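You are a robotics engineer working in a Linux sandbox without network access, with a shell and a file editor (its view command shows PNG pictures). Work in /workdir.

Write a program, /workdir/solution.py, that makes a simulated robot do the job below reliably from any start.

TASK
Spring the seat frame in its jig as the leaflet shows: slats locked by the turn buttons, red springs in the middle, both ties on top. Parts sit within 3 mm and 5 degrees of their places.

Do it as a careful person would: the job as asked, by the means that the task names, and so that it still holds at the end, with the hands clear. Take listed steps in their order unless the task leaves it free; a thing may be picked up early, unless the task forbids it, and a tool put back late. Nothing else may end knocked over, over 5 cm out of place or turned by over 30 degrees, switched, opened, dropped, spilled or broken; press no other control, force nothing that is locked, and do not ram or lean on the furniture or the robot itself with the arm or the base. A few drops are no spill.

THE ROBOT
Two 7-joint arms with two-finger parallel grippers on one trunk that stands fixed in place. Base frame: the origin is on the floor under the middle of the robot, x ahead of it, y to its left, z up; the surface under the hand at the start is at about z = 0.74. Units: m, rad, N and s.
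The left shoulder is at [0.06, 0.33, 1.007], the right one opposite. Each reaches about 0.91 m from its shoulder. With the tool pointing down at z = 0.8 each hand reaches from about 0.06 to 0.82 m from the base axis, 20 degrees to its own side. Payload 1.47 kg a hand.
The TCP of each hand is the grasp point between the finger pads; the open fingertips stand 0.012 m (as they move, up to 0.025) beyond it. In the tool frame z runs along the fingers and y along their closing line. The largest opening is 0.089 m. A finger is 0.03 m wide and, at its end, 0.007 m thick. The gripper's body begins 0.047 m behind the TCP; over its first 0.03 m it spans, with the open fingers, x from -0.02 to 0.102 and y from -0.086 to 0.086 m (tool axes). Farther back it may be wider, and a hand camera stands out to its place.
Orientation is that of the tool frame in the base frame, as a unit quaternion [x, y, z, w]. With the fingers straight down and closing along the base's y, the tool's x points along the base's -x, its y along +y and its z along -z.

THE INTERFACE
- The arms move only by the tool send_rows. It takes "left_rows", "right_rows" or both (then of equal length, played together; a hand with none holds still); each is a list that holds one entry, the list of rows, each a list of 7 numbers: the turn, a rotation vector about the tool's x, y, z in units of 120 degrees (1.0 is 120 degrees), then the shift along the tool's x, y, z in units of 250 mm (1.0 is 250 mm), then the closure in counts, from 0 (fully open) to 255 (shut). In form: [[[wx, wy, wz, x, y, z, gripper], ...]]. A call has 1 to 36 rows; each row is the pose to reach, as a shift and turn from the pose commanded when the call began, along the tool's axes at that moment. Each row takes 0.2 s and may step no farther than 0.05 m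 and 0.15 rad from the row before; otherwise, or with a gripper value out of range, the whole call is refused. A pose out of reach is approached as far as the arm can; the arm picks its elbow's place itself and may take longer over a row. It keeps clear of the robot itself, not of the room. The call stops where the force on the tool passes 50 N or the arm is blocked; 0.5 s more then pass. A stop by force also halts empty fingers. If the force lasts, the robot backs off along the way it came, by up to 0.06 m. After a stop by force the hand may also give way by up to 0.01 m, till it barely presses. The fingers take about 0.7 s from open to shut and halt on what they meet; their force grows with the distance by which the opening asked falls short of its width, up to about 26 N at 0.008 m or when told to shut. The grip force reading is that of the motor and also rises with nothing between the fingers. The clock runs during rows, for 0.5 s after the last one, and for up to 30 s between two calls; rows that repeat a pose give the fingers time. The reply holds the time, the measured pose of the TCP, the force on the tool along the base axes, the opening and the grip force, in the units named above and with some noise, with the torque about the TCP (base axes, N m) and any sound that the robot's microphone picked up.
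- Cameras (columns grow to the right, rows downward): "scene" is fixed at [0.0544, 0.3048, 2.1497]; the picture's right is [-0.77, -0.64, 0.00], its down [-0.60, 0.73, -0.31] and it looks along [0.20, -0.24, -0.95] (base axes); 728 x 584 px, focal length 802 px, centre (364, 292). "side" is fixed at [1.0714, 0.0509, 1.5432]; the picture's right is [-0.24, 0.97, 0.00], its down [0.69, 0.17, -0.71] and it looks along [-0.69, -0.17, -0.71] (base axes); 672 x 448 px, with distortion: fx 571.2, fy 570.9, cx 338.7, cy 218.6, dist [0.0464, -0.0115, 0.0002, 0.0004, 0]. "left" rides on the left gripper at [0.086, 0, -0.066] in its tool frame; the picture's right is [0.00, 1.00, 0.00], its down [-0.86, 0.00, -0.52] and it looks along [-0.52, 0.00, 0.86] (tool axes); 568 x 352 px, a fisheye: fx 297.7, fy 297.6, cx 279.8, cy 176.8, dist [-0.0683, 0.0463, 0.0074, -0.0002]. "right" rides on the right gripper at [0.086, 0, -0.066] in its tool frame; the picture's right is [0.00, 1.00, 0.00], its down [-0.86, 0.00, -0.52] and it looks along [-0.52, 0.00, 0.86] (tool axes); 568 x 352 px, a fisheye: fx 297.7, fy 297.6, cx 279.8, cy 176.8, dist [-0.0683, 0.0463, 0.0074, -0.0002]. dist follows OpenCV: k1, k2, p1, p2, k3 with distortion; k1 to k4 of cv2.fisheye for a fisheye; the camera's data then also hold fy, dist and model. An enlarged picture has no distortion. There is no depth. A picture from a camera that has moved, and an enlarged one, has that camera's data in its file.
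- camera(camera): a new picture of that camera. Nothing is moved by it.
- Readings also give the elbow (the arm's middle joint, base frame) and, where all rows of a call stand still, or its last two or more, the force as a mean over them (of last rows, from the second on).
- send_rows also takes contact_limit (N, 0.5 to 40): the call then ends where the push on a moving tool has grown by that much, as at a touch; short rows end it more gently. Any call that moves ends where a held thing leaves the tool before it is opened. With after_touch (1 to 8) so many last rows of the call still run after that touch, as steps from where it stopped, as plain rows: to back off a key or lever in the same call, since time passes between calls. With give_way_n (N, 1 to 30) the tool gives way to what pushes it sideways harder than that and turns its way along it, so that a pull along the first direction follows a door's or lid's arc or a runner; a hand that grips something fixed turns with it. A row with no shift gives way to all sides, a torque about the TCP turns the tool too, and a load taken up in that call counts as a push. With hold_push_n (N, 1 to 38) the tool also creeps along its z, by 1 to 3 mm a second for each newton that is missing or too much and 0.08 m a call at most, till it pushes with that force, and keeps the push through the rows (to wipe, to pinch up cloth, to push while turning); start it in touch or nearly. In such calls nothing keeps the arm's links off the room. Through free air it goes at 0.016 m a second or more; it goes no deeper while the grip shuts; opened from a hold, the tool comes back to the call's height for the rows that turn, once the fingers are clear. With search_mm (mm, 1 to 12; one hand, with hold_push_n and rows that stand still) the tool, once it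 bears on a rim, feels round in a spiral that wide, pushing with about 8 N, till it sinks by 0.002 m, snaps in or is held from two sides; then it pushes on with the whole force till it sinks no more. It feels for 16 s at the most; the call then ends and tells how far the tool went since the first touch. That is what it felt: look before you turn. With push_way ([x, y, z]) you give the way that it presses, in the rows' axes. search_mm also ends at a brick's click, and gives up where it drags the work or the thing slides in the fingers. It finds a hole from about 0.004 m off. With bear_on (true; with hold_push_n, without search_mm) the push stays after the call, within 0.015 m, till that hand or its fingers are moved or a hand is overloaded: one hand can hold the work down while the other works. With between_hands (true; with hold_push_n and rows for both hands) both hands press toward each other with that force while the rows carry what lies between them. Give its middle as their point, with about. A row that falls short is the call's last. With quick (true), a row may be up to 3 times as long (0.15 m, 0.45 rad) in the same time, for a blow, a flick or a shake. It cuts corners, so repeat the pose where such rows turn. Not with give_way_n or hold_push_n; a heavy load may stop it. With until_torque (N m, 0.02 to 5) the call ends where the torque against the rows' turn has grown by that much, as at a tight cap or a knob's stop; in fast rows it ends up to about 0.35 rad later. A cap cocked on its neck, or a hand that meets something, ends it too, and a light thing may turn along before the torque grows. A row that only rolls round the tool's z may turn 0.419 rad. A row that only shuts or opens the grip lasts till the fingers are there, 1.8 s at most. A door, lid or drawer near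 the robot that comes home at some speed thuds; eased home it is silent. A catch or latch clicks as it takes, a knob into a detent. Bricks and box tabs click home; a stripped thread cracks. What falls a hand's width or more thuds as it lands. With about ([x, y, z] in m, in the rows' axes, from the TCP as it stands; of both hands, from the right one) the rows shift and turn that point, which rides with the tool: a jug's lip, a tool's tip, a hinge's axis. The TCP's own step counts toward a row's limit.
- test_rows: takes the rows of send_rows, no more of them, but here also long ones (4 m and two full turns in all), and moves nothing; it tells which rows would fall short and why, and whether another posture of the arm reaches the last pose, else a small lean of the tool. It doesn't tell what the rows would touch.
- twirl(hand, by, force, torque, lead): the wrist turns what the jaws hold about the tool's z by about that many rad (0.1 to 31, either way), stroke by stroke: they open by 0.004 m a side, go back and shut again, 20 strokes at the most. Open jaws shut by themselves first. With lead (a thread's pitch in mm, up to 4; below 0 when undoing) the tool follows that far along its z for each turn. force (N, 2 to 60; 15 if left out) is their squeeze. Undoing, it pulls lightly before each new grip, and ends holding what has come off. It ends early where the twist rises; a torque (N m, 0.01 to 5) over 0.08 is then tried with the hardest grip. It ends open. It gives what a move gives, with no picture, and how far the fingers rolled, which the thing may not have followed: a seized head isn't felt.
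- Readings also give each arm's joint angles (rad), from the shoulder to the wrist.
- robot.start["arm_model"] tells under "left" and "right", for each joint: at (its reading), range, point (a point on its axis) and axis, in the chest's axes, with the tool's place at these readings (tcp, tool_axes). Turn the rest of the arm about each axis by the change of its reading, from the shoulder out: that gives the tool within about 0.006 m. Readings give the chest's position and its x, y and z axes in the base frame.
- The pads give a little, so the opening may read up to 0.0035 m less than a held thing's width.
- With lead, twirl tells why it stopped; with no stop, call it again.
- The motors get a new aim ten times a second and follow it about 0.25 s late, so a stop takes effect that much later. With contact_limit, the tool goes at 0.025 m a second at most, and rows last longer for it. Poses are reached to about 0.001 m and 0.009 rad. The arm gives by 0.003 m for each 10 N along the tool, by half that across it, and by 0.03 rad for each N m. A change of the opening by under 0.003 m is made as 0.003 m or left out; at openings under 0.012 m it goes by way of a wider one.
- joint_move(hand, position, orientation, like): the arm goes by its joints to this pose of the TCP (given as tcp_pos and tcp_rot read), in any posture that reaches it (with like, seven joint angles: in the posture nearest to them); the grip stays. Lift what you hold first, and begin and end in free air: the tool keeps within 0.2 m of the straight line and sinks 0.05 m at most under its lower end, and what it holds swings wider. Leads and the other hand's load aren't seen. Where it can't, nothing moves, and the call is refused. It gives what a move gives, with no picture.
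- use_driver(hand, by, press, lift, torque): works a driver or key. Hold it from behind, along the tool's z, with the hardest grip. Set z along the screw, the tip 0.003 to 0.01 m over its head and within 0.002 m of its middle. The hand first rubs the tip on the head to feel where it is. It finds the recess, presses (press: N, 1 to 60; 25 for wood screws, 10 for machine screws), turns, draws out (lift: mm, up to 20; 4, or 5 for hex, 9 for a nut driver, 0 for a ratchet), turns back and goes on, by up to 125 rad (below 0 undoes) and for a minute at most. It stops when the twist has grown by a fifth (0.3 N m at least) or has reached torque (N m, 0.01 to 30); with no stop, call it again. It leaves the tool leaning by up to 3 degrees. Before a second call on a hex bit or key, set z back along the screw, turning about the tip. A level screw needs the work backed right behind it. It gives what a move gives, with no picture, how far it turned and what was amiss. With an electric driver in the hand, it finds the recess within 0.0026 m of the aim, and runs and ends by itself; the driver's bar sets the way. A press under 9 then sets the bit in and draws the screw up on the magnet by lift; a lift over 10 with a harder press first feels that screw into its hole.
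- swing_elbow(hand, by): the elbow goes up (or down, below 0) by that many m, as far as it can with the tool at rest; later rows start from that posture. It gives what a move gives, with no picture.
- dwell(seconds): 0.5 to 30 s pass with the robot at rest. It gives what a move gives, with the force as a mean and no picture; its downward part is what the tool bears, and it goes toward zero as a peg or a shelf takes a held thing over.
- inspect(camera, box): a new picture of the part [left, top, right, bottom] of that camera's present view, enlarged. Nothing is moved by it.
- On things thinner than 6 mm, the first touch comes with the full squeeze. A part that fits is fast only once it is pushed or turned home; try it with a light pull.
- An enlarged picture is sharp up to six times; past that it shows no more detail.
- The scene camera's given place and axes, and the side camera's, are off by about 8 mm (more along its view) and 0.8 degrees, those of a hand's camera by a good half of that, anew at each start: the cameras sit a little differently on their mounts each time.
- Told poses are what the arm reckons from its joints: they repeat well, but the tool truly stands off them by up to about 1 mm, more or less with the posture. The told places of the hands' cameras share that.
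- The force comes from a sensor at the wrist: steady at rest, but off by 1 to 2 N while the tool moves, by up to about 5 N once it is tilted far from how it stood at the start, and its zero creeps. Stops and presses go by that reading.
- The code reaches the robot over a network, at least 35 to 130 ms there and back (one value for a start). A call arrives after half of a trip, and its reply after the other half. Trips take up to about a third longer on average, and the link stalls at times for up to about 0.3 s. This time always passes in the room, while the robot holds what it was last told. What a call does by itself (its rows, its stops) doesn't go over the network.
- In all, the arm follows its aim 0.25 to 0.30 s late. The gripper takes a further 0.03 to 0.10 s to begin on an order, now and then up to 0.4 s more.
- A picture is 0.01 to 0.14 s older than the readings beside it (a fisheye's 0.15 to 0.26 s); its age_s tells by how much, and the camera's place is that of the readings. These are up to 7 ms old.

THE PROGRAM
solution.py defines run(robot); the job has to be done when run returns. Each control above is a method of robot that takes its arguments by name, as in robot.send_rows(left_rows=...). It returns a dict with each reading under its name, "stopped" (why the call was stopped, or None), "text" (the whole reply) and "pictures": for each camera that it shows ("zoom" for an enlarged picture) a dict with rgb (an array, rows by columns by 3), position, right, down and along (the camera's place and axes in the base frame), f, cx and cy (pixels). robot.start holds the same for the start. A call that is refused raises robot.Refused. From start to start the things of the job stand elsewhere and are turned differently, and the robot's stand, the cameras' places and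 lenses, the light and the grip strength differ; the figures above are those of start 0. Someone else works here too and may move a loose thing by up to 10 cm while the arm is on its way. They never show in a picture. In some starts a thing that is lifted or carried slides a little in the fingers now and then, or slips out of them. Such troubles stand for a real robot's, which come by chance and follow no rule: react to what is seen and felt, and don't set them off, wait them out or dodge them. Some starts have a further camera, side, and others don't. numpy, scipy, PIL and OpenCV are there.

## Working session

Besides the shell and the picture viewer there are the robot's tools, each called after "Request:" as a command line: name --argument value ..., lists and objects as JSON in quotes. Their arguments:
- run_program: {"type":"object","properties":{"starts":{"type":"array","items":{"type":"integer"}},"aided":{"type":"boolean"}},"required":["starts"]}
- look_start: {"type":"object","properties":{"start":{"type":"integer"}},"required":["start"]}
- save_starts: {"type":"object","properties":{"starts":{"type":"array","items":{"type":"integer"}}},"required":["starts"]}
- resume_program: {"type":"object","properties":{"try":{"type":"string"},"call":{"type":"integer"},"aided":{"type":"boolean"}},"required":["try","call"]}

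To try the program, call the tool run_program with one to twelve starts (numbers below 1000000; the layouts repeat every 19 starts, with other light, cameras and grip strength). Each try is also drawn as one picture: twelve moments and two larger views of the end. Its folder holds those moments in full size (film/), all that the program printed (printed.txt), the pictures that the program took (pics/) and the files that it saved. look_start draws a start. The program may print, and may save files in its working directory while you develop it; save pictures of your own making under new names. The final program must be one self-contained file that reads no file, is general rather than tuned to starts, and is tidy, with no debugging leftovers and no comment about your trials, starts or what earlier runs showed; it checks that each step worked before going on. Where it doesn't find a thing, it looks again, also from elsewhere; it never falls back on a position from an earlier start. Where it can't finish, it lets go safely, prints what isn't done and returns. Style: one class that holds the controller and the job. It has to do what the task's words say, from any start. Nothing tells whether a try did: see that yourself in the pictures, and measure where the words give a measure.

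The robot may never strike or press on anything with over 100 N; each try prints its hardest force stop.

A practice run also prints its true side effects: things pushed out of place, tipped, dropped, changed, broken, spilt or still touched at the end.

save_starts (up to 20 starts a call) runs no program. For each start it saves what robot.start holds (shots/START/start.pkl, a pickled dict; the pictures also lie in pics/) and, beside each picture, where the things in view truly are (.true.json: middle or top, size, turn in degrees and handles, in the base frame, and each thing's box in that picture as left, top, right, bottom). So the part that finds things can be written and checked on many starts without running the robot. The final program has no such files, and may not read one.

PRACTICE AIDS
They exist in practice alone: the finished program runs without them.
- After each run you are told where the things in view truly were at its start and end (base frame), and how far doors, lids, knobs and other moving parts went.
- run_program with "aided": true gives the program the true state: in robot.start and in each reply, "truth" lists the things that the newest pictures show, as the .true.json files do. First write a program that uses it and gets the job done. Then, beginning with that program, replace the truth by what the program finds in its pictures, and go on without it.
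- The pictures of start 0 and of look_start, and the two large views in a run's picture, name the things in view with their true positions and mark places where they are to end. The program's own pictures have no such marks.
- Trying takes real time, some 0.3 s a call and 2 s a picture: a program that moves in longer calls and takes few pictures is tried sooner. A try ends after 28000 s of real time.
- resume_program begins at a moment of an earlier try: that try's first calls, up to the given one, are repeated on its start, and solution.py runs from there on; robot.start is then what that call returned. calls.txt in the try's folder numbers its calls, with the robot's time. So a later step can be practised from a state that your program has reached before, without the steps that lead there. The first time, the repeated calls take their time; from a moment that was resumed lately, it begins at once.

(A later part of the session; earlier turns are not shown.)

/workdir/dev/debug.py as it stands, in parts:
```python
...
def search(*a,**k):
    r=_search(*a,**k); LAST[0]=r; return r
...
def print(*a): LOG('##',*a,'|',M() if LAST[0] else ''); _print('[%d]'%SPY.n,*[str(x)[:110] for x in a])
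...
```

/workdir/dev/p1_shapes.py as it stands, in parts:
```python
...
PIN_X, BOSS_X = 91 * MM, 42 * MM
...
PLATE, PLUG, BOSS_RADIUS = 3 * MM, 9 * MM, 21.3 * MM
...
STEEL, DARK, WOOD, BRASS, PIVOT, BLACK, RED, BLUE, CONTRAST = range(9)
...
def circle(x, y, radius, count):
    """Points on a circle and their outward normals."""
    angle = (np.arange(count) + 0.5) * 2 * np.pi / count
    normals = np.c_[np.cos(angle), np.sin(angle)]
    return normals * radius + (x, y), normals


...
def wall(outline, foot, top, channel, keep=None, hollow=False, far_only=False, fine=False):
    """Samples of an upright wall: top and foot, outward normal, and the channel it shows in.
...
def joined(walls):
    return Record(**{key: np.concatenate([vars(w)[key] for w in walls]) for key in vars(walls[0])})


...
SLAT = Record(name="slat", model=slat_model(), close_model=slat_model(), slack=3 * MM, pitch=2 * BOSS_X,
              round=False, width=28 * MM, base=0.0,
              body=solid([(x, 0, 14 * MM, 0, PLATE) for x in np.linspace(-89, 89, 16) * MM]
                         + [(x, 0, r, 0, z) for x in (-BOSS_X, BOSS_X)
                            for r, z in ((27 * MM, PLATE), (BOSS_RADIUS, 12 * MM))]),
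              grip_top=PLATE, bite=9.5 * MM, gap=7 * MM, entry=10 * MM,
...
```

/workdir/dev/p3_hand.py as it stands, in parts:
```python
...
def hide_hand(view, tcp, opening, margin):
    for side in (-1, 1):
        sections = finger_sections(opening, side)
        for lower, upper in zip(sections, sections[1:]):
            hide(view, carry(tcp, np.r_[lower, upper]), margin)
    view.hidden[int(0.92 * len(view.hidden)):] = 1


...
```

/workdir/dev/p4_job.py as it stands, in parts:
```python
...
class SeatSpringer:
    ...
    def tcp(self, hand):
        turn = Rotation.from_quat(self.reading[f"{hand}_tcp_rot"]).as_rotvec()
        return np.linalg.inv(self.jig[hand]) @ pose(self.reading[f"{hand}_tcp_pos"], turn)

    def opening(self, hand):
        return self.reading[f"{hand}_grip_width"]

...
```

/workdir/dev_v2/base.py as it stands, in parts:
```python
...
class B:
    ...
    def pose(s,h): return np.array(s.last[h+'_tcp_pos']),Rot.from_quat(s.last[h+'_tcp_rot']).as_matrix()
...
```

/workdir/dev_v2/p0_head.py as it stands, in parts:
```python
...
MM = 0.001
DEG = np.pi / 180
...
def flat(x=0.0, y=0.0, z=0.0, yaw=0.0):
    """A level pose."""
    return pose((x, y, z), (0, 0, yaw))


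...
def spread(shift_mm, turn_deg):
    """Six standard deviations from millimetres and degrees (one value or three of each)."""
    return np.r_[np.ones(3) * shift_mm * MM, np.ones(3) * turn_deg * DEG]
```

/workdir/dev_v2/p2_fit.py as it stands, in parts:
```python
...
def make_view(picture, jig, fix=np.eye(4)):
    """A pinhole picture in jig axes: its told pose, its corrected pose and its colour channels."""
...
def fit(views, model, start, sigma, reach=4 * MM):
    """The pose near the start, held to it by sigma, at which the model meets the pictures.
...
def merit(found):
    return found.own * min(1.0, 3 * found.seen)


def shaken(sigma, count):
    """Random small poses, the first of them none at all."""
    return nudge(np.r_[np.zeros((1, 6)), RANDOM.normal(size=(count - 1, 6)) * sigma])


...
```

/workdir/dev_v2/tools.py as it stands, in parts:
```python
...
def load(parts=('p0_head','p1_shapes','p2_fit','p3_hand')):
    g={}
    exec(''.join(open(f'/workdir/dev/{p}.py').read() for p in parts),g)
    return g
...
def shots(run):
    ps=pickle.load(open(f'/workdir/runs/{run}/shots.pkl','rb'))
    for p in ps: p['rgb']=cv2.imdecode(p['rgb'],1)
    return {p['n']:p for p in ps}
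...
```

```bash
cd /workdir && sed -n 381,720p dev/p4_job.py; cat dev/debug.py dev/drop.py dev/mkresume.py dev/fake.py dev/ev.sh dev/pic.py dev/sub.py
```

```text
        steps = [(kind.name, len(self.empty_places(kind))) for kind in KINDS]
        steps.insert(1, ("turn button", len(self.open_buttons())))
        return [(name, count) for name, count in steps if count]

    # ------------------------------------------------------------ handling parts

    def fetch(self, hands, part):
        """Picks a part up, or else a loose one that has to make room for the hand."""
        hand, grasp, in_the_way = self.plan_grasp(hands, part)
        self.cramped = part if in_the_way else None
        if in_the_way:
            part = min(in_the_way, key=lambda other: (lean(other.pose) > SQUARE, -other.cloud()[:, 2].max()))
            hand, grasp, _ = self.plan_grasp(list(SIDE), part)
        self.misses.append(grasp)
        self.pick(hand, part, grasp)
        self.misses.pop()

    def pick(self, hand, part, grasp):
        """Measures the part from just above it and grips it, unless it is seated or lies farther off."""
        kind, held = part.kind, np.linalg.inv(grasp) @ part.pose
        width, opening = span(kind, held), gape(kind, held)
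        self.engage(hand)
        self.set_jaws(hand, opening, wait=False)
        self.travel(hand, backed(grasp, kind.bite + 0.04))
        view = self.look(hand)
        guesses = part.pose @ shaken(spread((4, 4, 7), (6, 4, 15 if kind.round else 2)), 6000)
        measured = self.locate(view, part, guesses)
        far_off, astray = apart(part.pose, measured) > 15 * MM, is_astray(part)
        part.pose = np.linalg.inv(self.local_frame(hand, view)) @ measured if astray else measured
        grasp, planned = min(grasps(kind, measured), key=lambda tcp: abs(tcp - grasp).sum()), grasp
        if far_off or is_seated(part) or abs(grasp - planned).max() > 0.35:
            return
        if astray and any(lies_over(part, other) for other in self.parts if other.kind.round):
            self.surveyed_for = None
        above = self.leaned(hand, backed(grasp, kind.bite + 0.025))
        self.move(hand, above)
        if self.approach(hand, grasp, kind.bite + 3 * MM):
            self.move(hand, backed(self.tcp(hand), tip_length(width) - tip_length(opening) + 0.5 * MM))
        if gap(self.tcp(hand), grasp)[2] > kind.bite - 1.2 * MM or not self.grip(hand, width):
            self.set_jaws(hand, opening)
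            self.move(hand, above)
            raise Setback(f"the fingers did not get hold of a {kind.name}")
        centred = grasp @ nudge(gap(grasp, self.tcp(hand)) * (1, 0, 1, 0, 1, 0))
        self.parts.remove(part)
        self.load = Record(hand=hand, part=part, held=np.linalg.inv(centred) @ measured, opening=opening)
        self.work_free()

    def work_free(self):
        """Draws the load sideways from under any slat, button or coil that it would lift with it."""
        hand, kind = self.load.hand, self.load.part.kind
        body = carry(self.load.held, kind.body)
        eaves = [carry(part.pose, SLAT.body * (1, 1, 0)) if part.kind is SLAT else part.cloud()
                 for part in self.parts if part.kind is SLAT or kind.round]
        shifts = np.array(sorted(spots((-0.024, -0.024), (0.024, 0.024), 3 * MM), key=np.linalg.norm))
        poses = scattered(shifts, [raised(self.tcp(hand), 3 * MM)]).astype(float)
        caught = intrusion(height_map([SWEEPS, *eaves], 4 * MM), poses, body) > 0
        if caught[0] and not caught.all():
            bumps = np.maximum(intrusion(self.obstacles(0), poses, body), 0)
            self.approach(hand, poses[np.argmin(caught + bumps + np.linalg.norm(shifts, axis=1))], 0.03)

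    def locate(self, view, part, guesses):
        """A part's pose in a hand's picture. The part is forgotten if it isn't near the guesses."""
        kind = part.kind
        found = search([view], kind.close_model, guesses, kind.sigma, kind.slack, 4)[0]
        found = refit([view], kind.close_model, found.pose, kind.sigma, kind.pitch)
        if merit(found) < FAIR_MATCH:
            self.parts.remove(part)
            raise Setback(f"a {kind.name} is not where it was expected")
        return upright(kind, found.pose)

    def measure_load(self, view):
        """Finds how the load lies in the fingers, where it may have slid. Tells whether it shows."""
        kind, held, tcp = self.load.part.kind, self.load.held, self.tcp(self.load.hand)
        firm = spread(0.8, (1.5, 1.5, 10)) if kind.round else spread((0.8, 0.5, 0.8), 0.4)
        loose = spread(3, (4, 4, 20)) if kind.round else spread((3, 0.5, 3), (2, 4, 0.5))
        found, pinch = fit([view], kind.close_model, tcp @ held, firm, 3 * MM), pose((0, 0, 0.012))
        for size in (1, 3):
            slides = pinch @ shaken(size * spread((4, 0.2, 5), (1, 8, 0.2)), 6000 * size) @ np.linalg.inv(pinch)
            slid = search([view], kind.close_model, tcp @ slides @ held, loose, kind.slack, 4)[0]
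            if merit(slid) > merit(found) + 0.08:
                found = fit([view], kind.close_model, slid.pose, loose, 2 * MM)
            if merit(found) > FAIR_MATCH:
                self.load.held = np.linalg.inv(tcp) @ found.pose
                return True
        return False

    def carry_to(self, targets, height):
        """Carries the load to this height above the best of these tool poses."""
        costs = self.costs(self.load.hand, targets, hand_points(self.load.opening))
        self.travel(self.load.hand, raised(targets[costs.argmin()], height))

    def lower_into(self, place):
        """Lowers the load into a place, leaving the springs slack. Tells whether it went all the way."""
        load = self.load
        hand, part, kind = load.hand, load.part, load.part.kind
        for attempt in range(5):
            view = self.look(hand)
            if not self.measure_load(view) or slant(load.held) > SQUARE:
                return False
            frame = self.local_frame(hand, view)
            part.pose = np.linalg.inv(frame) @ self.tcp(hand) @ load.held
            if attempt:
                if sits_at(part, place):
                    return True
                self.move(hand, raised(self.tcp(hand), kind.entry + 4 * MM - (part.pose - place)[2, 3]))
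            feel = flat(yaw=2.1 * attempt) @ flat(0.9 * MM * (attempt > 1)) @ flat(yaw=-2.1 * attempt)
            target = frame @ aligned(kind, place, part.pose) @ feel @ np.linalg.inv(load.held)
            self.settle(hand, raised(target, kind.entry + 2.5 * MM))
            touched = self.approach(hand, raised(target, -2 * MM), 0.02)
            part.pose = np.linalg.inv(frame) @ self.tcp(hand) @ load.held
            if sits_at(part, place):
                if not touched:
                    self.move(hand, raised(self.tcp(hand), 2 * MM))
                return True
        return False

    def let_go(self):
        """Opens the fingers and draws them clear of the load."""
        load, self.load = self.load, None
        self.set_jaws(load.hand, load.opening)
        self.move(load.hand, self.leaned(load.hand, backed(self.tcp(load.hand), load.part.kind.bite + 0.03)), 0.012)

    def release(self):
        """Lets go of the load and measures where it has come to rest."""
        hand, part = self.load.hand, self.load.part
        part.pose = upright(part.kind, self.tcp(hand) @ self.load.held)
        self.parts.append(part)
        self.let_go()
        view = self.look(hand)
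        guesses = part.pose @ shaken(spread(3, (3, 3, 10 if part.kind.round else 1)), 2000)
        part.pose = np.linalg.inv(self.local_frame(hand, view)) @ self.locate(view, part, guesses)

    def install(self, place):
        kind = self.load.part.kind
        self.carry_to(tool_poses(kind, place, np.linalg.inv(self.load.held)), kind.entry + 0.015)
        if not self.lower_into(place):
            raise Setback(f"a {kind.name} won't go into its place")
        self.release()
        if not self.filled(kind, place):
            raise Setback(f"a {kind.name} did not stay in its place")

    def free_spot(self, toppled, lying):
        """A clear place on the board for the load, close by, where it is easy to take up again."""
        kind, near = self.load.part.kind, self.tcp(self.load.hand)
        yaws = range(0, 360, 45) if lying else (0,) if kind.round else (0, 90)
        turns = [flat(z=BOARD - kind.base, yaw=a * DEG) for a in yaws]
        poses = scattered(spots(*BOARD_CORNERS, 0.02 if lying else 0.01), turns).astype(float)
        body = carry(ON_ITS_SIDE, kind.body[::7]) if lying else kind.body[::7]
        cost = np.linalg.norm(poses[:, :2, 3] - near[:2, 3], axis=1) + 10 * off_board(poses[:, :2, 3], 0.045)
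        for margin, weight in ((6 * MM, 50), (14 * MM, 0.3), (24 * MM, 0.1)):
            cost += weight * (intrusion(self.obstacles(margin), poses, body) > 2 * MM)
        for margin in (0.035, 0.07) if toppled else (6 * MM, 12 * MM):
            cost += 0.4 * (intrusion(self.obstacles(margin), poses, body) > 25 * MM)
        if self.cramped:
            cost += 2 * (np.linalg.norm(poses[:, :2, 3] - self.cramped.pose[:2, 3], axis=1) < 0.17)
        on_board = np.array([off_board(carry(spot, body)[:, :2], 3 * MM).max() == 0 for spot in poses])
        clear = (cost < 50) & on_board & np.any(abs(poses[:, :2, 3]) > FRAME_HALF, axis=1)
        poses, cost = poses[clear], cost[clear]
        if lying and clear.any():
            aslant = poses @ grasps(kind, ON_ITS_SIDE)[0]
            cost += np.min([self.costs(hand, aslant, hand_points(self.load.opening)) for hand in SIDE], axis=0)
        for spot in poses[cost.argsort()]:
            if all(self.reaches(hand, kind, raised(spot, 0.04)) for hand in ([self.load.hand] if toppled else SIDE)):
                return spot
        raise Setback(f"there is no room to put a {kind.name} down")

    def set_aside(self):
        """Puts the load on a clear spot of the board, upright if the way it is held allows."""
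        hand, kind = self.load.hand, self.load.part.kind
        toppled = kind.round and slant(self.load.held) > SQUARE
        lying = kind.round and slant(self.load.held) > CROSSWISE
        spot = self.free_spot(toppled, lying)
        targets = tool_poses(kind, spot, stance(kind, self.load.held))
        if lying:
            targets = targets[abs((targets @ self.load.held)[:, :3, 2] @ spot[:3, 0]) > 0.99]
        self.carry_to(targets, 0.025)
        self.measure_load(self.look(hand))
        target = min(tool_poses(kind, spot, stance(kind, self.load.held)),
                     key=lambda tcp: np.linalg.norm(gap(self.tcp(hand), tcp)[3:]))
        self.move(hand, raised(target, 0.018))
        self.approach(hand, raised(target, -3 * MM), 0.014)
        if toppled:
            self.let_go()
            self.surveyed_for = None
        else:
            self.release()

    def choose(self, kind):
        """The part to handle next and its place: short ways, and one hand for each if that can be."""
        loose = [part for part in self.parts if part.kind is kind and not is_seated(part)]
        if not loose:
            raise Setback(f"a {kind.name} can't be found")

        def cost(part, place):
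            direct = any(self.reaches(hand, kind, part.pose) and self.reaches(hand, kind, place) for hand in SIDE)
            return apart(part.pose, place) ** 2 + (0 if direct else 1)

        places = self.empty_places(kind)
        table = np.array([[cost(part, place) for place in places] for part in loose])
        pairs = [(loose[row], places[column]) for row, column in zip(*linear_sum_assignment(table))]
        return min(pairs, key=lambda pair: (lean(pair[0].pose) > SQUARE, np.linalg.norm(pair[0].pose[:2, 3])))

    def nearest_hand(self, hands, *poses):
        return min(hands, key=lambda hand: max(np.linalg.norm(self.arm(hand, tool(*p[:3, 3], 0))) for p in poses))

    def fit_part(self, kind):
        """Brings one part of a kind to its place, or picks it up to be set aside for a new grip."""
        part, place = self.choose(kind)
        placers = [hand for hand in SIDE if self.reaches(hand, kind, place)] or [self.nearest_hand(SIDE, place)]
        able = [hand for hand in placers if self.reaches(hand, kind, part.pose)]
        direct = able and lean(part.pose) < SQUARE
        self.fetch([self.nearest_hand(able, part.pose, place)] if direct else list(SIDE), part)
        if self.load and self.load.hand in placers and slant(self.load.held) < SQUARE:
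            if self.surveyed_for and not self.cramped:
                self.install(place)

    def turn_button(self, index):
        """Takes a button by its sides and turns it clockwise till it lies across the slats."""
        x, y = BUTTONS[index]
        height, opening = BUTTON_TOP - 7 * MM + tip_length(10 * MM), 24 * MM

        def holding(flip, angle, frame=np.eye(4)):
            return frame @ tool(x, y, height, flip - angle)

        def cost(choice):
            hand, flip = choice
            ends = [holding(flip, angle) for angle in (self.buttons[index], LOCKED)]
            wraps = abs(self.wrist_angle(hand, ends[0]) - self.wrist_angle(hand, ends[1])) > np.pi
            facing_leaflet = x > 0 and flip > 0
            return sum(self.strain(hand, tcp) for tcp in ends) + 100 * wraps + 0.5 * facing_leaflet + 0.2 * (
                hand in self.parked)

        hand, flip = min(product(SIDE, (0, np.pi)), key=cost)
        self.engage(hand)
        self.set_jaws(hand, opening, wait=False)
        self.travel(hand, raised(holding(flip, self.buttons[index]), 0.04))
        frame = self.read_button(hand, index)
        start = holding(flip, self.buttons[index], frame)
        self.settle(hand, self.leaned(hand, raised(start, 0.012)))
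        try:
            if self.approach(hand, self.leaned(hand, start), 0.012):
                raise Setback("the fingers met something beside a button")
            if not self.grip(hand, 10 * MM):
                raise Setback("the fingers did not get hold of a button")
            angles = np.linspace(self.buttons[index], LOCKED, 24)[1:]
            self.follow(hand, [self.leaned(hand, holding(flip, angle, frame)) for angle in angles], until_torque=0.8)
        finally:
            self.set_jaws(hand, opening)
            self.move(hand, self.leaned(hand, raised(self.tcp(hand), 0.035)), 0.012)
        self.read_button(hand, index)
        if index in self.open_buttons():
            raise Setback("a button did not turn all the way")

    def read_button(self, hand, index):
        """Measures a button's angle with the hand's camera, and gives the frame's pose in it."""
        view = self.look(hand)
        frame = self.local_frame(hand, view, unknown_button=index)
        angle = button_angle([view], index, frame)
        if angle is None:
            raise Setback("a button can't be made out")
        self.buttons[index] = angle
        return frame

    # ------------------------------------------------------------ the job

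    def advance(self):
        """Does the next thing that is due. Tells whether the job is done and seen to be done."""
        if self.load:
            self.set_aside()
        elif not self.frame_found:
            self.find_frame()
        elif len(self.mount) < len(SIDE):
            self.calibrate(next(hand for hand in SIDE if hand not in self.mount))
        else:
            step = self.undone()[0][0] if self.undone() else "finished"
            kind = next((kind for kind in KINDS if kind.name == step), None)
            strays = [part for part in self.parts if is_astray(part) and part.kind is not kind]
            if self.surveyed_for != step:
                self.survey(kind or (TIE if step == "finished" else SLAT))
                self.surveyed_for = step
            elif strays:
                part = max(strays, key=lambda part: part.pose[2, 3])
                self.fetch(list(SIDE), part)
            elif kind:
                self.fit_part(kind)
            elif step == "finished":
                return True
            else:
                self.turn_button(self.open_buttons()[0])
        return False

    def withdraw(self):
        """Sets down whatever is still held and takes both hands clear."""
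        if self.load:
            self.approach(self.load.hand, raised(self.tcp(self.load.hand), -0.15), 0.0)
            self.let_go()
        for hand in SIDE:
            self.park(hand)

    def run(self):
        setbacks, least_left = 0, np.inf
        for _ in range(150):
            try:
                if self.advance():
                    break
            except (Setback, self.robot.Refused) as trouble:
                print(f"Setback: {trouble}")
                setbacks, self.surveyed_for = setbacks + 1, None
            left = sum(count for _, count in self.undone())
            if left < least_left:
                setbacks, least_left = 0, left
            if setbacks > 11:
                break
        try:
            self.withdraw()
        except (Setback, self.robot.Refused) as trouble:
            print(f"The hands could not be taken clear: {trouble}")
        if self.undone():
            print("Not done: " + ", ".join(f"{count} x {name}" for name, count in self.undone()))
        else:
            print("The seat frame is sprung.")


def run(robot):
    SeatSpringer(robot).run()


# ================= development harness =================
import pickle, time, traceback
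class Spy:
    def __init__(s, robot):
        s._r=robot; s.start=robot.start; s.Refused=robot.Refused; s.pics=[]; s.job=None; s.n=0; s.truth=None; s.maxf=0
    def __getattr__(s, name):
        f=getattr(s._r,name)
        def g(**kw):
            r=f(**kw); s.n+=1
            if name in('inspect','camera'):
                p=dict(list(r['pictures'].values())[0]); c=kw['camera']; j=s.job
                s.truth=r.get('truth')
                p.update(cam=c,n=s.n,truth=s.truth,jig=j.jig[c].copy(),mount=j.mount.get(c),reading={k:v for k,v in j.reading.items() if k not in('pictures','arm_model','truth')},
                    parts=[(q.kind.name,q.pose.copy()) for q in j.parts],buttons=list(j.buttons),load=j.load and (j.load.part.kind.name,j.load.held.copy()))
                p['rgb']=cv2.imencode('.jpg',np.ascontiguousarray(p['rgb']),[cv2.IMWRITE_JPEG_QUALITY,96])[1]
                s.pics.append(p)
            elif name=='send_rows' and ('short' in r['text'] or 'reach' in r['text']): LOG('TEXT',r['text'][:300].replace('\n',' '))
            elif r.get('stopped') and 'as much as was asked' not in r['stopped']: LOG('STOP',r['stopped'][:150])
            return r
        return g
LINES=[]
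def LOG(*a): LINES.append('[%d %ds] '%(SPY.n,SPY.job.reading['t'])+' '.join(str(x) for x in a))
def P(m): return '(%.1f %.1f %.1f y%.1f t%.1f)'%(*(m[:3,3]*1e3),heading(m)/DEG,lean(m)/DEG)
def V(x): return '['+' '.join('%.1f'%(v*1e3) for v in x)+']'
def after(name,fn,owner=SeatSpringer):
    f=getattr(owner,name)
    def g(s,*a,**k):
        r=f(s,*a,**k); fn(s,r,*a,**k); return r
    setattr(owner,name,g)
def before(name,fn):
    f=getattr(SeatSpringer,name)
    def g(s,*a,**k):
        fn(s,*a,**k); return f(s,*a,**k)
    setattr(SeatSpringer,name,g)
_search=search; LAST=[None]
def search(*a,**k):
    r=_search(*a,**k); LAST[0]=r; return r
def M(): return ' '.join('%.2f'%merit(f) for f in LAST[0][:2])+' seen %.2f'%LAST[0][0].seen
after('find_frame',lambda s,r:LOG('frame',P(s.jig['scene']),M()))
after('calibrate',lambda s,r,h:LOG('cal',h,V(gap(np.eye(4),s.mount[h])),P(s.jig[h]),M()))
after('survey',lambda s,r,k:LOG('survey',k.name,'missing',[s.missing(k) for k in KINDS],'buttons',[round(b/DEG) for b in s.buttons],'; '.join(p.kind.name[:3]+P(p.pose) for p in s.parts if not is_seated(p))))
before('pick',lambda s,h,p,g:LOG('PICK',h,p.kind.name,P(p.pose),'CLEARING' if s.cramped else '','pitch %.0f'%(180-lean(g)/DEG),'span %.0f'%(1e3*span(p.kind,np.linalg.inv(g)@p.pose))))
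after('pick',lambda s,r,h,p,g:LOG('  gripped w',s.opening(h),'held',s.load and V(s.load.held[:3,3])))
after('locate',lambda s,r,v,p,g:LOG('  locate',P(r),'moved',V(gap(g[0],r)),M()))
after('local_frame',lambda s,r,*a,**k:LOG('  frame',V(gap(np.eye(4),r))))
after('settle',lambda s,r,h,t:LOG('  settle',V(gap(s.tcp(h),t))))
after('approach',lambda s,r,h,t,sl:LOG('  approach',r,V(gap(s.tcp(h),t)),'F',s.reading[h+'_contact_force'],'j7',s.reading[h+'_joint angles'][6],'str %.3f'%np.linalg.norm(s.arm(h,s.tcp(h)))))
after('grip',lambda s,r,h,w:r or LOG('  no grip',s.opening(h),'F',s.reading[h+'_contact_force']))
before('install',lambda s,p:LOG(' install',P(p)))
after('free_spot',lambda s,r,*a:LOG(' aside',P(r),'slant %.0f'%(slant(s.load.held)/DEG)))
before('measure_load',lambda s,v:setattr(s,'_h',s.load.held))
after('measure_load',lambda s,r,v:LOG('  load',r,'moved',V(gap(s._h,s.load.held)),M()))
after('release',lambda s,r:LOG('  released',P(s.parts[-1].pose)))
before('turn_button',lambda s,i:LOG('BUTTON',i))
after('read_button',lambda s,r,h,i:LOG('  button',h,'%.1f'%(s.buttons[i]/DEG),M()))
_print=print
def print(*a): LOG('##',*a,'|',M() if LAST[0] else ''); _print('[%d]'%SPY.n,*[str(x)[:110] for x in a])
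_still=SeatSpringer.still_there
def still_there(s,views,p):
    r=_still(s,views,p)
    if not r:
        f=fit(views,p.kind.model,p.pose,spread((3,3,0.5),(1,1,5))); LOG('  forgot',p.kind.name,P(p.pose),'%.2f/%.1f'%(f.match,apart(p.pose,f.pose)*1e3))
    return r
SeatSpringer.still_there=still_there
def run(robot):
    global SPY
    SPY=Spy(robot); SPY.job=job=SeatSpringer(SPY); t0=time.process_time()
    try: job.run()
    except Exception: LINES.append(traceback.format_exc()); _print(traceback.format_exc()[-600:])
    finally:
        LOG('cpu',round(time.process_time()-t0))
        open('log.txt','w').write('\n'.join(LINES)+'\n'); pickle.dump(SPY.pics,open('shots.pkl','wb'))
# ---- development scenario: parts are let fall on their way, as a slip would
DROPS={'red spring':3,'blue spring':3,'slat':3,'tie':2}; DR=[None]; ARM=[False]; LASTK=[False]
_install=SeatSpringer.install; _follow=SeatSpringer.follow
def install(s,place):
    if DR[0] is None: DR[0]=np.random.default_rng(int(abs(s.robot.start['left_tcp_pos'][0])*1e4+s.robot.start['pictures']['scene']['f']*10))
    k=s.load.part.kind
    if DROPS[k.name]>0 and not LASTK[0]:
        DROPS[k.name]-=1; ARM[0]=True; LASTK[0]=True
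    else: LASTK[0]=False
    return _install(s,place)
def follow(s,hand,poses,**lim):
    if not ARM[0] or len(poses)<6: return _follow(s,hand,poses,**lim)
    ARM[0]=False; r=int(DR[0].integers(5,max(6,min(15,len(poses))))); batch=(poses+poses[-1:]*3)[:r+3]; k=s.load.part.kind
    steps=[gap(s.tcp(hand),t) for t in batch]; c=int(255*(1-min(k.width+0.02,WIDEST)/WIDEST))
    rows=[[*(st[3:]/(120*DEG)).tolist(),*(st[:3]/0.25).tolist(),255 if i<r else c] for i,st in enumerate(steps)]
    LOG('DROP',k.name,'row',r,P(batch[r]@s.load.held)); s.load=None; s.closure[hand]=c
    s.reading=s.robot.send_rows(**{hand+'_rows':[rows]})
    raise Setback('let fall')
SeatSpringer.install=install; SeatSpringer.follow=follow
import sys,pickle,numpy as np
run,n=sys.argv[1],int(sys.argv[2])
S=pickle.load(open(f'/workdir/runs/{run}/shots.pkl','rb'))
jig={};mount={}
for p in S:
    if p['n']<=n+8 or p['cam'] not in mount:
        jig[p['cam']]=p['jig'].tolist()
        if p['mount'] is not None: mount[p['cam']]=p['mount'].tolist()
p=min((p for p in S if p['n']>=n),key=lambda p:p['n'])
first=next(p for p in S if sum(k=='slat' for k,_ in p['parts'])>=4)
st=dict(jig=jig,mount=mount,parts=[(k,m.tolist()) for k,m in p['parts']],buttons=[float(b) for b in p['buttons']],slats=[m.tolist() for k,m in first['parts'] if k=='slat'],stop=int(sys.argv[3]) if len(sys.argv)>3 else 0)
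open('/workdir/dev/resume.py','w').write('ST='+repr(st)+'''
_init=SeatSpringer.__init__
def init(s,robot):
    _init(s,robot); r=robot._r.camera(camera='scene'); robot.start={**robot.start,**r}; s.reading=robot.start
    s.jig={k:np.array(v) for k,v in ST['jig'].items()}; s.mount={k:np.array(v) for k,v in ST['mount'].items()}
    s.frame_found=True; s.buttons=ST['buttons']; K={k.name:k for k in KINDS}
    s.parts=[Part(K[k],np.array(m)) for k,m in ST['parts']]
    s.rests=[carry(flat(*np.array(m)[:2,3],BOARD+8*MM,heading(np.array(m))),RESTS) for m in ST['slats']]
SeatSpringer.__init__=init
_adv=SeatSpringer.advance; CNT=[0]
def advance(s):
    CNT[0]+=1
    return True if ST['stop'] and CNT[0]>ST['stop'] and not s.load else _adv(s)
SeatSpringer.advance=advance
''')
import sys; sys.path.insert(0,'/workdir/dev')
from tools import *
g=load(('p0_head','p1_shapes','p2_fit','p3_hand','p4_job')); globals().update({k:v for k,v in g.items() if k not in('load',)})
def job_at(run,n):
    S=pickle.load(open(f'/workdir/runs/{run}/shots.pkl','rb')); p=min((p for p in S if p['n']>=n),key=lambda p:p['n'])
    j=SeatSpringer(Record(start=p['reading'])); K={k.name:k for k in KINDS}
    for q in S:
        if q['n']<=n+8 or q['cam'] not in j.mount: j.jig[q['cam']]=q['jig']; j.mount[q['cam']]=q['mount']
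    for h in SIDE:
        if h not in j.mount: j.jig[h]=j.jig['scene']
    j.parts=[Part(K[k],m) for k,m in p['parts']]; j.buttons=p['buttons']; return j
#!/bin/sh
# ev.sh RUN FROM TO
awk -v a=$2 -v b=$3 '{n=substr($1,2)+0} n>=a && n<=b' /workdir/runs/$1/log.txt | grep -v "  frame\|settle" | sed -E 's/survey ([a-z ]+) missing (\[[^]]*\]).*/survey \2/; s/ j7.*//; s/ [0-9]+s\]/]/; s/ \| .*//; s/ moved \[[^]]*\]//; s/ F \[.*//; s/ spring//' | cut -c1-125
import sys,pickle,cv2,numpy as np
# pic.py RUN n n n ... [RUN n ...]
ims=[];S=None
for a in sys.argv[1:]:
    if '_' in a: S={p['n']:p for p in pickle.load(open(f'/workdir/runs/{a}/shots.pkl','rb'))}; continue
    n=min(S,key=lambda k:abs(k-int(a))); im=cv2.imdecode(S[n]['rgb'],1)[:,:,::-1]
    im=cv2.resize(im,(560,int(560*im.shape[0]/im.shape[1]))); c=np.zeros((560,560,3),np.uint8); c[:im.shape[0]]=im[:560]
    cv2.putText(c,f"{n} {S[n]['cam']}",(5,22),0,0.7,(0,255,255),2); ims.append(c)
w=3 if len(ims)>4 or len(ims)==3 else 2
while len(ims)%w: ims.append(ims[0]*0)
cv2.imwrite('/workdir/v/a.png',np.vstack([np.hstack(ims[i:i+w]) for i in range(0,len(ims),w)]))
def sub(path, old, new, count=1):
    path='/workdir/dev/'+path
    s=open(path).read()
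    assert s.count(old)>=1, (path, old)
    assert count!=1 or s.count(old)==1, (path, old, s.count(old))
    open(path,'w').write(s.replace(old,new))
```

```bash
cd /workdir && ls start0/pics runs | head -80; ls runs/026_start16; dev/ev.sh 026_start16 40 130
```

```text
runs:
002_start1
003_start1
004_start7
005_start1
006_start1
007_start1
008_start0
008_start1
008_start10
008_start14
008_start17
008_start3
008_start5
008_start7
008_start8
008_start9
009_start0
010_start2
011_start0
011_start16
011_start3
011_start7
012_start16
013_start0
013_start14
013_start16
013_start3
013_start4
013_start5
013_start6
013_start9
014_start0
014_start10
014_start11
014_start12
014_start14
014_start2
014_start4
014_start8
015_start13
015_start15
015_start17
016_start1
016_start13
016_start17
016_start18
017_start1
017_start13
017_start17
017_start18
018_start1
019_start17
020_start18
021_start18
022_start13
023_start18
024_start13
025_start1
025_start13
025_start17
025_start18
026_start0
026_start10
026_start16
026_start18
026_start3
026_start7

start0/pics:
000_left.json
000_left.png
000_right.json
000_right.png
000_scene.json
000_scene.png
000_side.json
000_side.png
calls.txt
film
film.png
log.txt
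pics
printed.txt
shots.pkl
solution.py
[41]   locate (-170.0 115.3 -22.6 y90.0 t0.7) 1.00 1.00 seen 0.97
[43]   approach False [-0.1 0.4 -0.1 -1.4 -4.2 -1.6]
[44]   gripped w 0.0276 held [-0.2 0.0 17.8]
[44]  install (0.0 93.0 0.0 y0.0 t0.0)
[44] DROP slat row 6 (-127.1 75.1 38.0 y64.9 t0.8)
[45] ## Setback: let fall
[51] survey [0, 0, 0, 0]
[51] PICK left slat (-142.3 90.7 -16.3 y74.4 t4.7)  pitch 5 span 43
[54]   locate (-141.9 91.7 -19.5 y74.5 t4.9) 1.00 1.00 seen 0.88
[56]   approach True [-0.1 -0.4 3.9 0.4 -2.1 3.2]
[58]   gripped w 0.0428 held [-0.3 -42.0 27.9]
[58]  install (0.0 93.0 0.0 y0.0 t0.0)
[61]   load True 0.66 0.56 seen 0.59
[66]   approach False [-0.5 -0.2 1.2 -1.7 3.0 3.2]
[71]   locate (-0.3 92.6 -0.7 y0.1 t0.4) 0.97 0.97 seen 0.86
[71]   released (-0.2 92.6 -0.7 y0.0 t0.3)
[71] PICK right slat (-169.9 -115.2 -21.8 y90.0 t3.2)  pitch 3 span 28
[76]   locate (-169.9 -118.1 -23.4 y90.2 t0.2) 0.97 0.97 seen 1.00
[78]   approach False [0.3 0.5 0.5 2.7 0.1 -1.3]
[79]   gripped w 0.0279 held [0.1 0.0 18.6]
[79]  install (0.0 31.0 0.0 y0.0 t0.0)
[79] DROP slat row 7 (-123.2 -76.7 37.2 y65.1 t0.1)
[80] ## Setback: let fall
[86] survey [0, 0, 0, 0]
[86] PICK right slat (-169.0 -72.3 -14.2 y72.8 t7.4)  pitch 7 span 28
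[89]   locate (-169.3 -72.6 -17.1 y72.7 t5.4) 0.67 0.67 seen 0.99
[91]   approach False [0.3 -0.3 0.1 -1.2 3.3 -3.5]
[92]   gripped w 0.0279 held [0.4 -0.0 18.1]
[92]  install (0.0 31.0 0.0 y0.0 t0.0)
[95]   load True 0.55 0.55 seen 0.52
[97]   approach False [0.1 0.2 1.1 -2.6 0.1 3.4]
[102]   locate (-0.7 30.8 -1.8 y-0.2 t0.0) 0.64 0.64 seen 0.96
[102]   released (0.1 31.0 -0.9 y-0.2 t0.1)
[102] PICK right slat (-6.0 -224.8 -18.5 y-0.0 t0.6)  pitch 0 span 28
[105]   locate (-4.8 -225.2 -23.8 y0.0 t0.1) 0.98 0.98 seen 1.00
[107]   approach False [-0.5 -0.1 -0.0 2.1 2.1 -0.9]
[108]   gripped w 0.0276 held [-0.4 0.0 18.2]
[108]  install (0.0 -31.0 0.0 y0.0 t0.0)
[108] DROP slat row 8 (-1.6 -93.3 31.4 y0.1 t0.0)
[109] ## Setback: let fall
[115] survey [0, 0, 0, 0]
[115] PICK right slat (-2.2 -113.9 0.7 y-179.9 t1.7)  pitch 0 span 43
[118]   locate (-2.1 -113.9 -1.6 y180.0 t0.1) 0.98 0.98 seen 0.87
[120]   approach True [-0.4 -0.3 3.6 -3.0 0.1 -1.5]
[122]   gripped w 0.0428 held [-0.3 -42.0 28.2]
[122]  install (0.0 -31.0 0.0 y0.0 t0.0)
[125]   load True 0.56 0.39 seen 0.58
[130]   approach False [0.2 -0.4 1.0 -3.4 -1.5 3.7]
```

View /workdir/start0/pics/000_side.png

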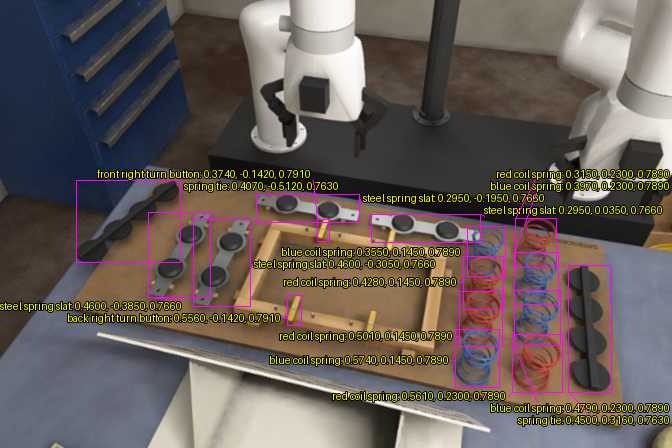

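```bash
cd /workdir && dev/ev.sh 026_start10 40 75; python3 dev/pic.py 026_start16 54 89 102 026_start10 54 60 67
```

```text
[41]   locate (-170.7 -115.6 -22.6 y89.9 t0.3) 0.98 0.98 seen 0.95
[43]   approach False [0.2 0.5 -0.1 -5.7 2.9 4.8]
[44]   gripped w 0.028 held [0.1 -0.0 18.0]
[44]  install (0.0 31.0 0.0 y0.0 t0.0)
[44] DROP slat row 7 (-123.7 -74.9 37.9 y65.1 t0.4)
[45] ## Setback: let fall
[51] survey [0, 0, 0, 0]
[51] PICK left slat (-147.9 -81.5 -21.9 y70.8 t15.2)  pitch 15 span 43
[54]   locate (-148.6 -80.0 -16.9 y70.8 t16.7) 0.54 0.54 seen 0.81
[56]   approach True [0.2 -0.8 3.4 -1.8 0.6 -4.0]
[58]   no grip 0.0
[60] ## Setback: the fingers did not get hold of a slat
[66] survey [0, 0, 0, 0]
[66] PICK left slat (-148.6 -80.0 -16.9 y70.8 t16.7)  pitch 17 span 43
[70]   locate (-149.2 -80.2 -17.0 y70.7 t16.3) 0.59 0.59 seen 0.92
[72]   approach True [0.2 -0.4 3.1 4.6 3.2 -1.5]
[74]   no grip 0.0
```

View /workdir/v/a.png

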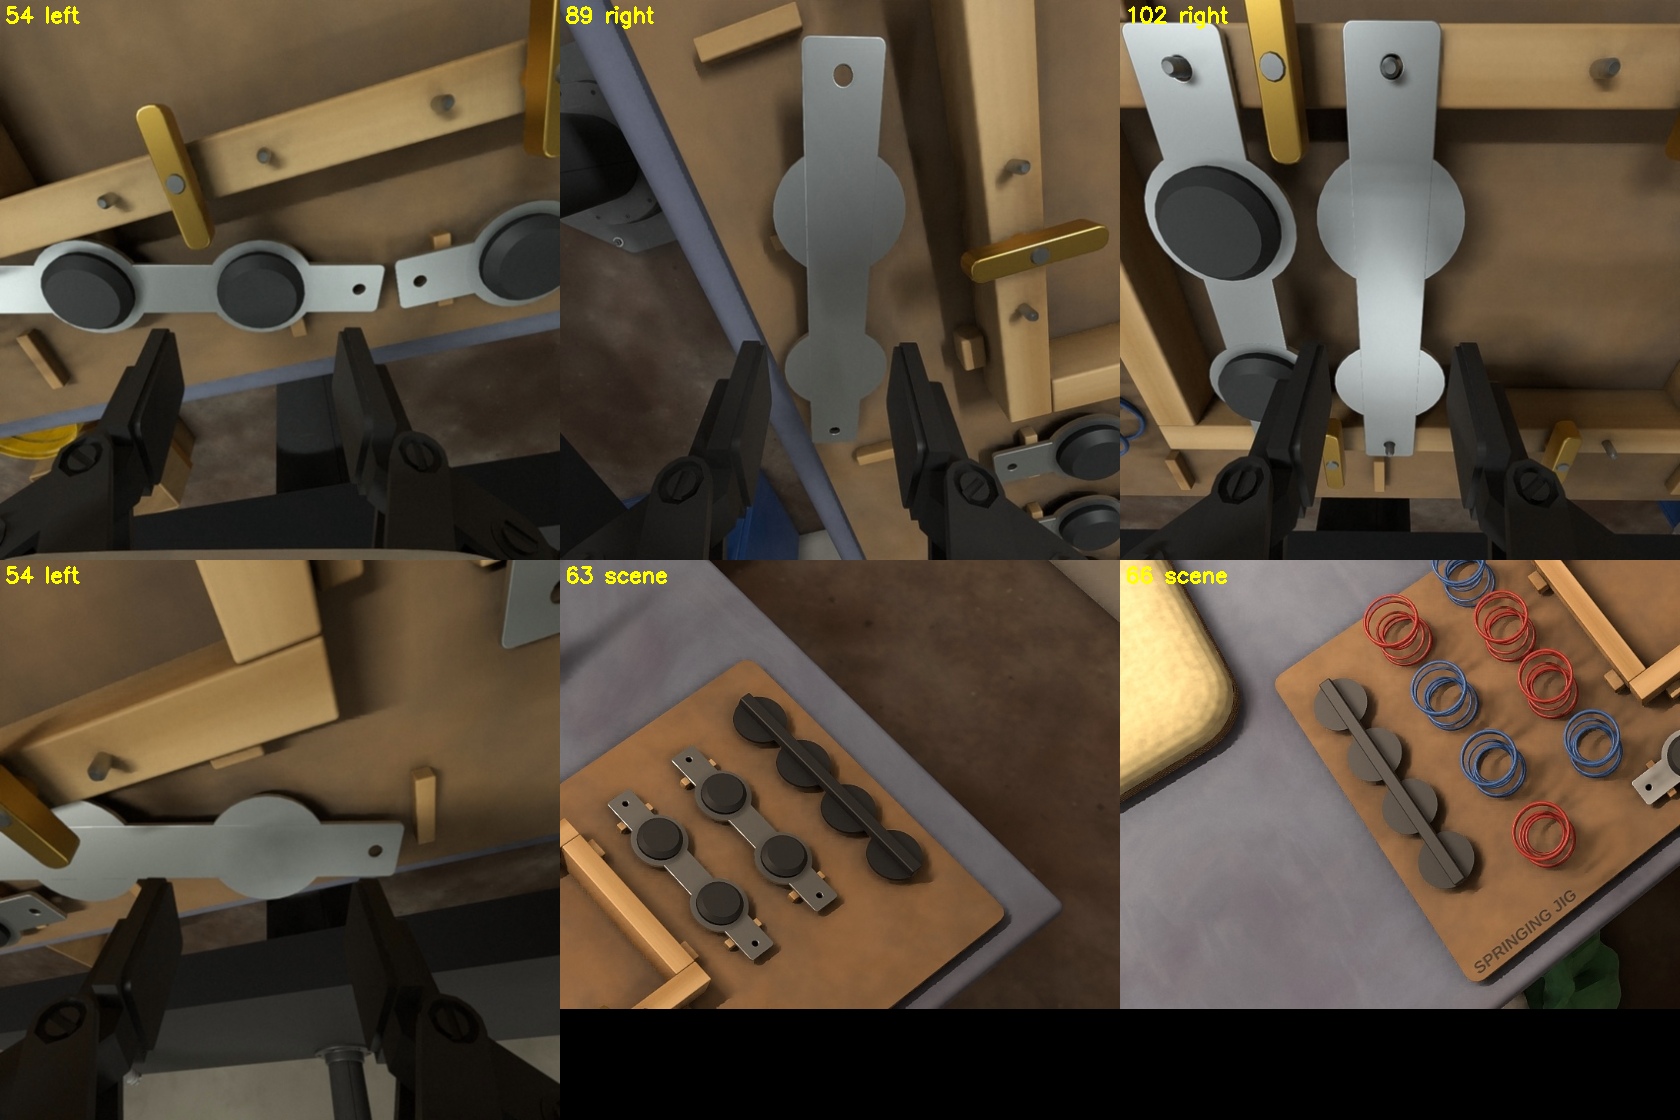

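```bash
cd /workdir && cat > dev/t_boss.py <<'E'
import sys; sys.path.insert(0,'/workdir/dev')
from fake import *
import glob
BOSSES=joined([wall(circle(x,0,BOSS_RADIUS,32),PLATE,7.2*MM,DARK) for x in (-BOSS_X,BOSS_X)])
for run in ['026_start16','026_start10','026_start3','026_start18','025_start13','025_start17']:
    S=pickle.load(open(f'/workdir/runs/{run}/shots.pkl','rb'))
    L=open(f'/workdir/runs/{run}/log.txt').read().split('\n')
    byn={p['n']:p for p in S}; cur=None; out=[]
    for l in L:
        if 'PICK' in l: cur='slat' in l
        if cur and ' locate (' in l:
            n=int(l[1:].split()[0]); p=dict(byn[n]); p['rgb']=cv2.imdecode(p['rgb'],1)
            v=make_view(p,p['jig'],p['mount']); h=p['cam']; r=p['reading']
            tcp=np.linalg.inv(p['jig'])@pose(r[h+'_tcp_pos'],Rotation.from_quat(r[h+'_tcp_rot']).as_rotvec())
            hide_hand(v,tcp,r[h+'_grip_width'],6)
            a=l.split('locate (')[1].split(')')[0].replace('y','').replace('t','').split(); a=[float(x) for x in a]
            g=flat(a[0]*MM,a[1]*MM,a[2]*MM,a[3]*DEG)
            f=search([v],SLAT.model,g@shaken(spread(2,(8,4,1)),3000),SLAT.sigma,3*MM,3)[0]
            b=fit([v],BOSSES,f.pose,spread(0.5,0.5),1.2*MM)
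            out.append('%d:%.2f/%.2f(%.1f)'%(n,merit(f),b.match,b.seen))
    print(run,' '.join(out))
    w=[(p['load'] and p['load'][0],p['reading'][p['cam']+'_contact_force'][2]) for p in S if p['cam']!='scene']
    print({k:round(np.median([z for a,z in w if a==k]),2) for k in set(a for a,_ in w)})
E
python3 dev/t_boss.py
```

```text
026_start16 41:1.00/1.00(1.0) 54:1.00/1.00(1.0) 71:0.97/0.92(1.0) 76:0.97/0.92(1.0) 89:0.67/0.02(1.0) 102:0.64/0.00(1.0) 105:0.98/0.94(1.0) 118:0.95/0.95(1.0) 135:0.94/0.95(1.0) 138:0.98/0.94(1.0) 153:0.95/0.91(1.0)
{None: np.float64(0.4), 'red spring': np.float64(0.05), 'slat': np.float64(-1.5), 'blue spring': np.float64(-0.1), 'tie': np.float64(-0.35)}
026_start10 41:0.98/0.97(1.0) 54:0.55/0.02(1.0) 70:0.62/0.00(1.0) 86:0.57/0.05(1.0) 102:0.62/0.00(1.0) 118:0.54/0.02(1.0) 134:0.58/0.00(1.0) 150:0.57/0.02(1.0) 166:0.62/0.00(1.0) 182:0.54/0.00(1.0) 197:0.62/0.00(1.0) 211:0.62/0.00(1.0) 214:0.99/0.95(1.0) 227:0.89/0.97(1.0) 243:0.95/0.97(1.0) 248:0.98/0.94(1.0) 261:0.98/0.94(1.0) 276:0.94/0.89(1.0) 281:0.98/0.94(1.0) 294:0.95/0.91(1.0)
{None: np.float64(0.5), 'red spring': np.float64(0.2), 'slat': np.float64(-1.45), 'blue spring': np.float64(0.3), 'tie': np.float64(0.05)}
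026_start3 41:0.98/0.94(1.0) 54:0.90/0.94(1.0) 72:0.95/0.91(1.0) 78:0.97/0.91(1.0) 91:0.97/0.91(1.0)
{None: np.float64(-0.2), 'slat': np.float64(0.15)}
026_start18 41:0.96/0.97(1.0) 54:0.97/0.95(1.0) 67:0.95/0.91(1.0) 72:0.96/0.92(1.0) 85:0.96/0.95(1.0) 102:0.94/0.89(1.0) 107:0.91/0.94(1.0) 120:0.94/0.92(1.0)
{None: np.float64(-0.2), 'slat': np.float64(0.4)}
025_start13 41:0.97/0.91(1.0) 54:0.96/0.88(0.9) 67:0.96/0.91(1.0) 70:0.97/0.92(1.0) 83:0.99/1.00(1.0) 98:0.97/0.95(1.0) 103:0.98/0.94(1.0) 116:1.00/1.00(1.0) 129:0.98/0.97(1.0) 132:0.98/0.94(1.0) 145:0.98/0.94(1.0) 161:0.97/0.92(1.0)
{None: np.float64(0.0), 'red spring': np.float64(-0.05), 'slat': np.float64(-1.9), 'blue spring': np.float64(-1.05), 'tie': np.float64(-1.1)}
025_start17 41:0.98/1.00(1.0) 54:0.97/1.00(1.0) 67:0.92/0.95(1.0) 71:0.97/0.97(1.0) 84:0.72/0.70(1.0) 100:0.96/0.95(1.0) 105:0.98/0.94(1.0) 118:0.98/0.92(1.0) 134:0.95/0.91(1.0) 137:0.98/0.94(1.0) 150:1.00/1.00(1.0) 153:0.97/0.91(1.0) 166:0.95/0.91(1.0)
{None: np.float64(0.1), 'red spring': np.float64(-0.45), 'slat': np.float64(-1.9), 'blue spring': np.float64(-0.3), 'tie': np.float64(-0.65)}
```

```bash
cd /workdir && python3 - <<'E'
import pickle,glob
f=sorted(glob.glob('shots/*/start.pkl'))[0]
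s=pickle.load(open(f,'rb'))
import json
print(json.dumps(s['arm_model']['left'])[:1800])
E
```

```text
{"at": [0.61872, -0.30508, -0.39444, 2.1588, -0.12165, 1.26798, -2.86443], "range": [[-3.05433, 3.05433], [-2.02458, 2.05949], [-3.05433, 3.05433], [-0.05236, 3.15905], [-3.05433, 3.05433], [-1.65806, 3.10669], [-3.05433, 3.05433]], "point": [[0.06, 0.33, 0.0], [0.06, 0.33, 0.0], [-0.0117, 0.381, 0.2795], [0.0377, 0.3707, 0.294], [0.3768, 0.2839, 0.2652], [0.3768, 0.2839, 0.2652], [0.4498, 0.2632, 0.1682]], "axis": [[0.0, 0.0, -1.0], [0.5801, 0.8146, 0.0], [0.2446, -0.1742, -0.9538], [0.2369, 0.9647, -0.1154], [-0.918, 0.2612, 0.2985], [0.2738, 0.9618, 0.0005], [0.0002, -0.0005, 1.0]], "slides": [false, false, false, false, false, false, false], "tcp": [0.4498, 0.2633, 0.0184], "tool_axes": [[-1.0, 0.0002, 0.0002], [0.0002, 1.0, 0.0005], [-0.0002, 0.0005, -1.0]]}
```

```bash
cd /workdir && awk '{n=substr($1,2)+0} n>=676 && n<=712' runs/026_start10/log.txt | cut -c1-420; sed -n 695,706p runs/026_start10/calls.txt | cut -c1-300
```

```text
[677 1449s]   load True moved [0.1 -0.5 0.1 -11.9 10.7 -20.0] 0.82 0.80 seen 0.89
[679 1454s]   approach True [0.6 0.6 2.6 3.5 1.1 -2.0] F [-0.4, 0.1, 1.2] j7 -1.115 str 0.515
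[687 1463s] survey blue spring missing [0, 0, 0, 0] buttons [90, 90, 90, 90] tie(-14.8 -391.0 -31.4 y0.1 t1.2); tie(-16.3 395.9 -27.7 y0.1 t3.9); blu(-144.3 278.6 -7.4 y-53.6 t89.7); blu(-4.3 241.8 3.9 y36.2 t0.2)
[687 1463s] PICK left blue spring (-4.3 241.8 3.9 y36.2 t0.2)  pitch 0 span 52
[690 1470s]   locate (-6.0 242.8 6.8 y39.5 t0.4) moved [-0.9 1.8 2.9 -6.8 -6.8 58.3] 0.76 0.75 seen 1.00
[692 1477s]   approach False [0.3 0.3 -0.2 -0.1 -1.7 -0.7] F [-0.7, 0.7, 0.9] j7 0.258 str 0.505
[693 1479s]   gripped w 0.05 held [0.2 -0.0 41.7]
[693 1479s]  install (42.0 -93.0 40.5 y0.0 t0.0)
[693 1479s] DROP blue spring row 12 (103.6 69.2 98.5 y6.6 t0.2)
[694 1483s] ## Setback: let fall | 0.76 0.75 seen 1.00
[700 1489s] survey blue spring missing [0, 0, 0, 0] buttons [90, 90, 90, 90] tie(-14.8 -391.0 -31.4 y0.1 t1.2); tie(-16.3 395.9 -27.7 y0.1 t3.9); blu(-144.3 278.6 -7.4 y-53.6 t89.7); blu(168.4 133.9 -14.9 y121.5 t80.4)
[700 1489s] PICK right blue spring (168.4 133.9 -14.9 y121.5 t80.4)  pitch 45 span 52
[702 1499s] ## Setback: the right arm fell short | 0.79 0.79 seen 1.00
[703 1505s] ## Setback: the right arm fell short | 0.79 0.79 seen 1.00
[709 1508s]   forgot blue spring (-41.6 -92.0 39.7 y-148.3 t0.0) 0.04/1.1
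[709 1508s]   forgot red spring (42.3 -31.0 40.3 y71.3 t0.3) 0.17/2.0
[709 1508s]   forgot red spring (42.3 31.4 40.2 y-118.3 t0.0) 0.01/1.4
[709 1508s] survey blue spring missing [0, 0, 0, 0] buttons [90, 90, 90, 90] tie(-14.8 -391.0 -31.4 y0.1 t1.2); tie(-16.3 395.9 -27.7 y0.1 t3.9); blu(-144.3 278.6 -7.4 y-53.6 t89.7); blu(168.4 133.9 -14.9 y121.5 t80.4); blu(-136.3 -259.7 -8.8 y-44.0 t89.7); red(51.1 -62.7 33.7 y69.1 t26.5); red(1.7 -4.7 36.6 y-129.8 t15.9)
695 1488.3 s send_rows
696 1489.3 s joint_move
697 1489.5 s inspect
698 1489.6 s inspect
699 1489.8 s inspect
700 1490.0 s inspect
701 1497.8 s send_rows
702 1499.7 s send_rows
703 1505.6 s send_rows
704 1507.8 s send_rows
705 1508.9 s joint_move
706 1509.0 s inspect
```

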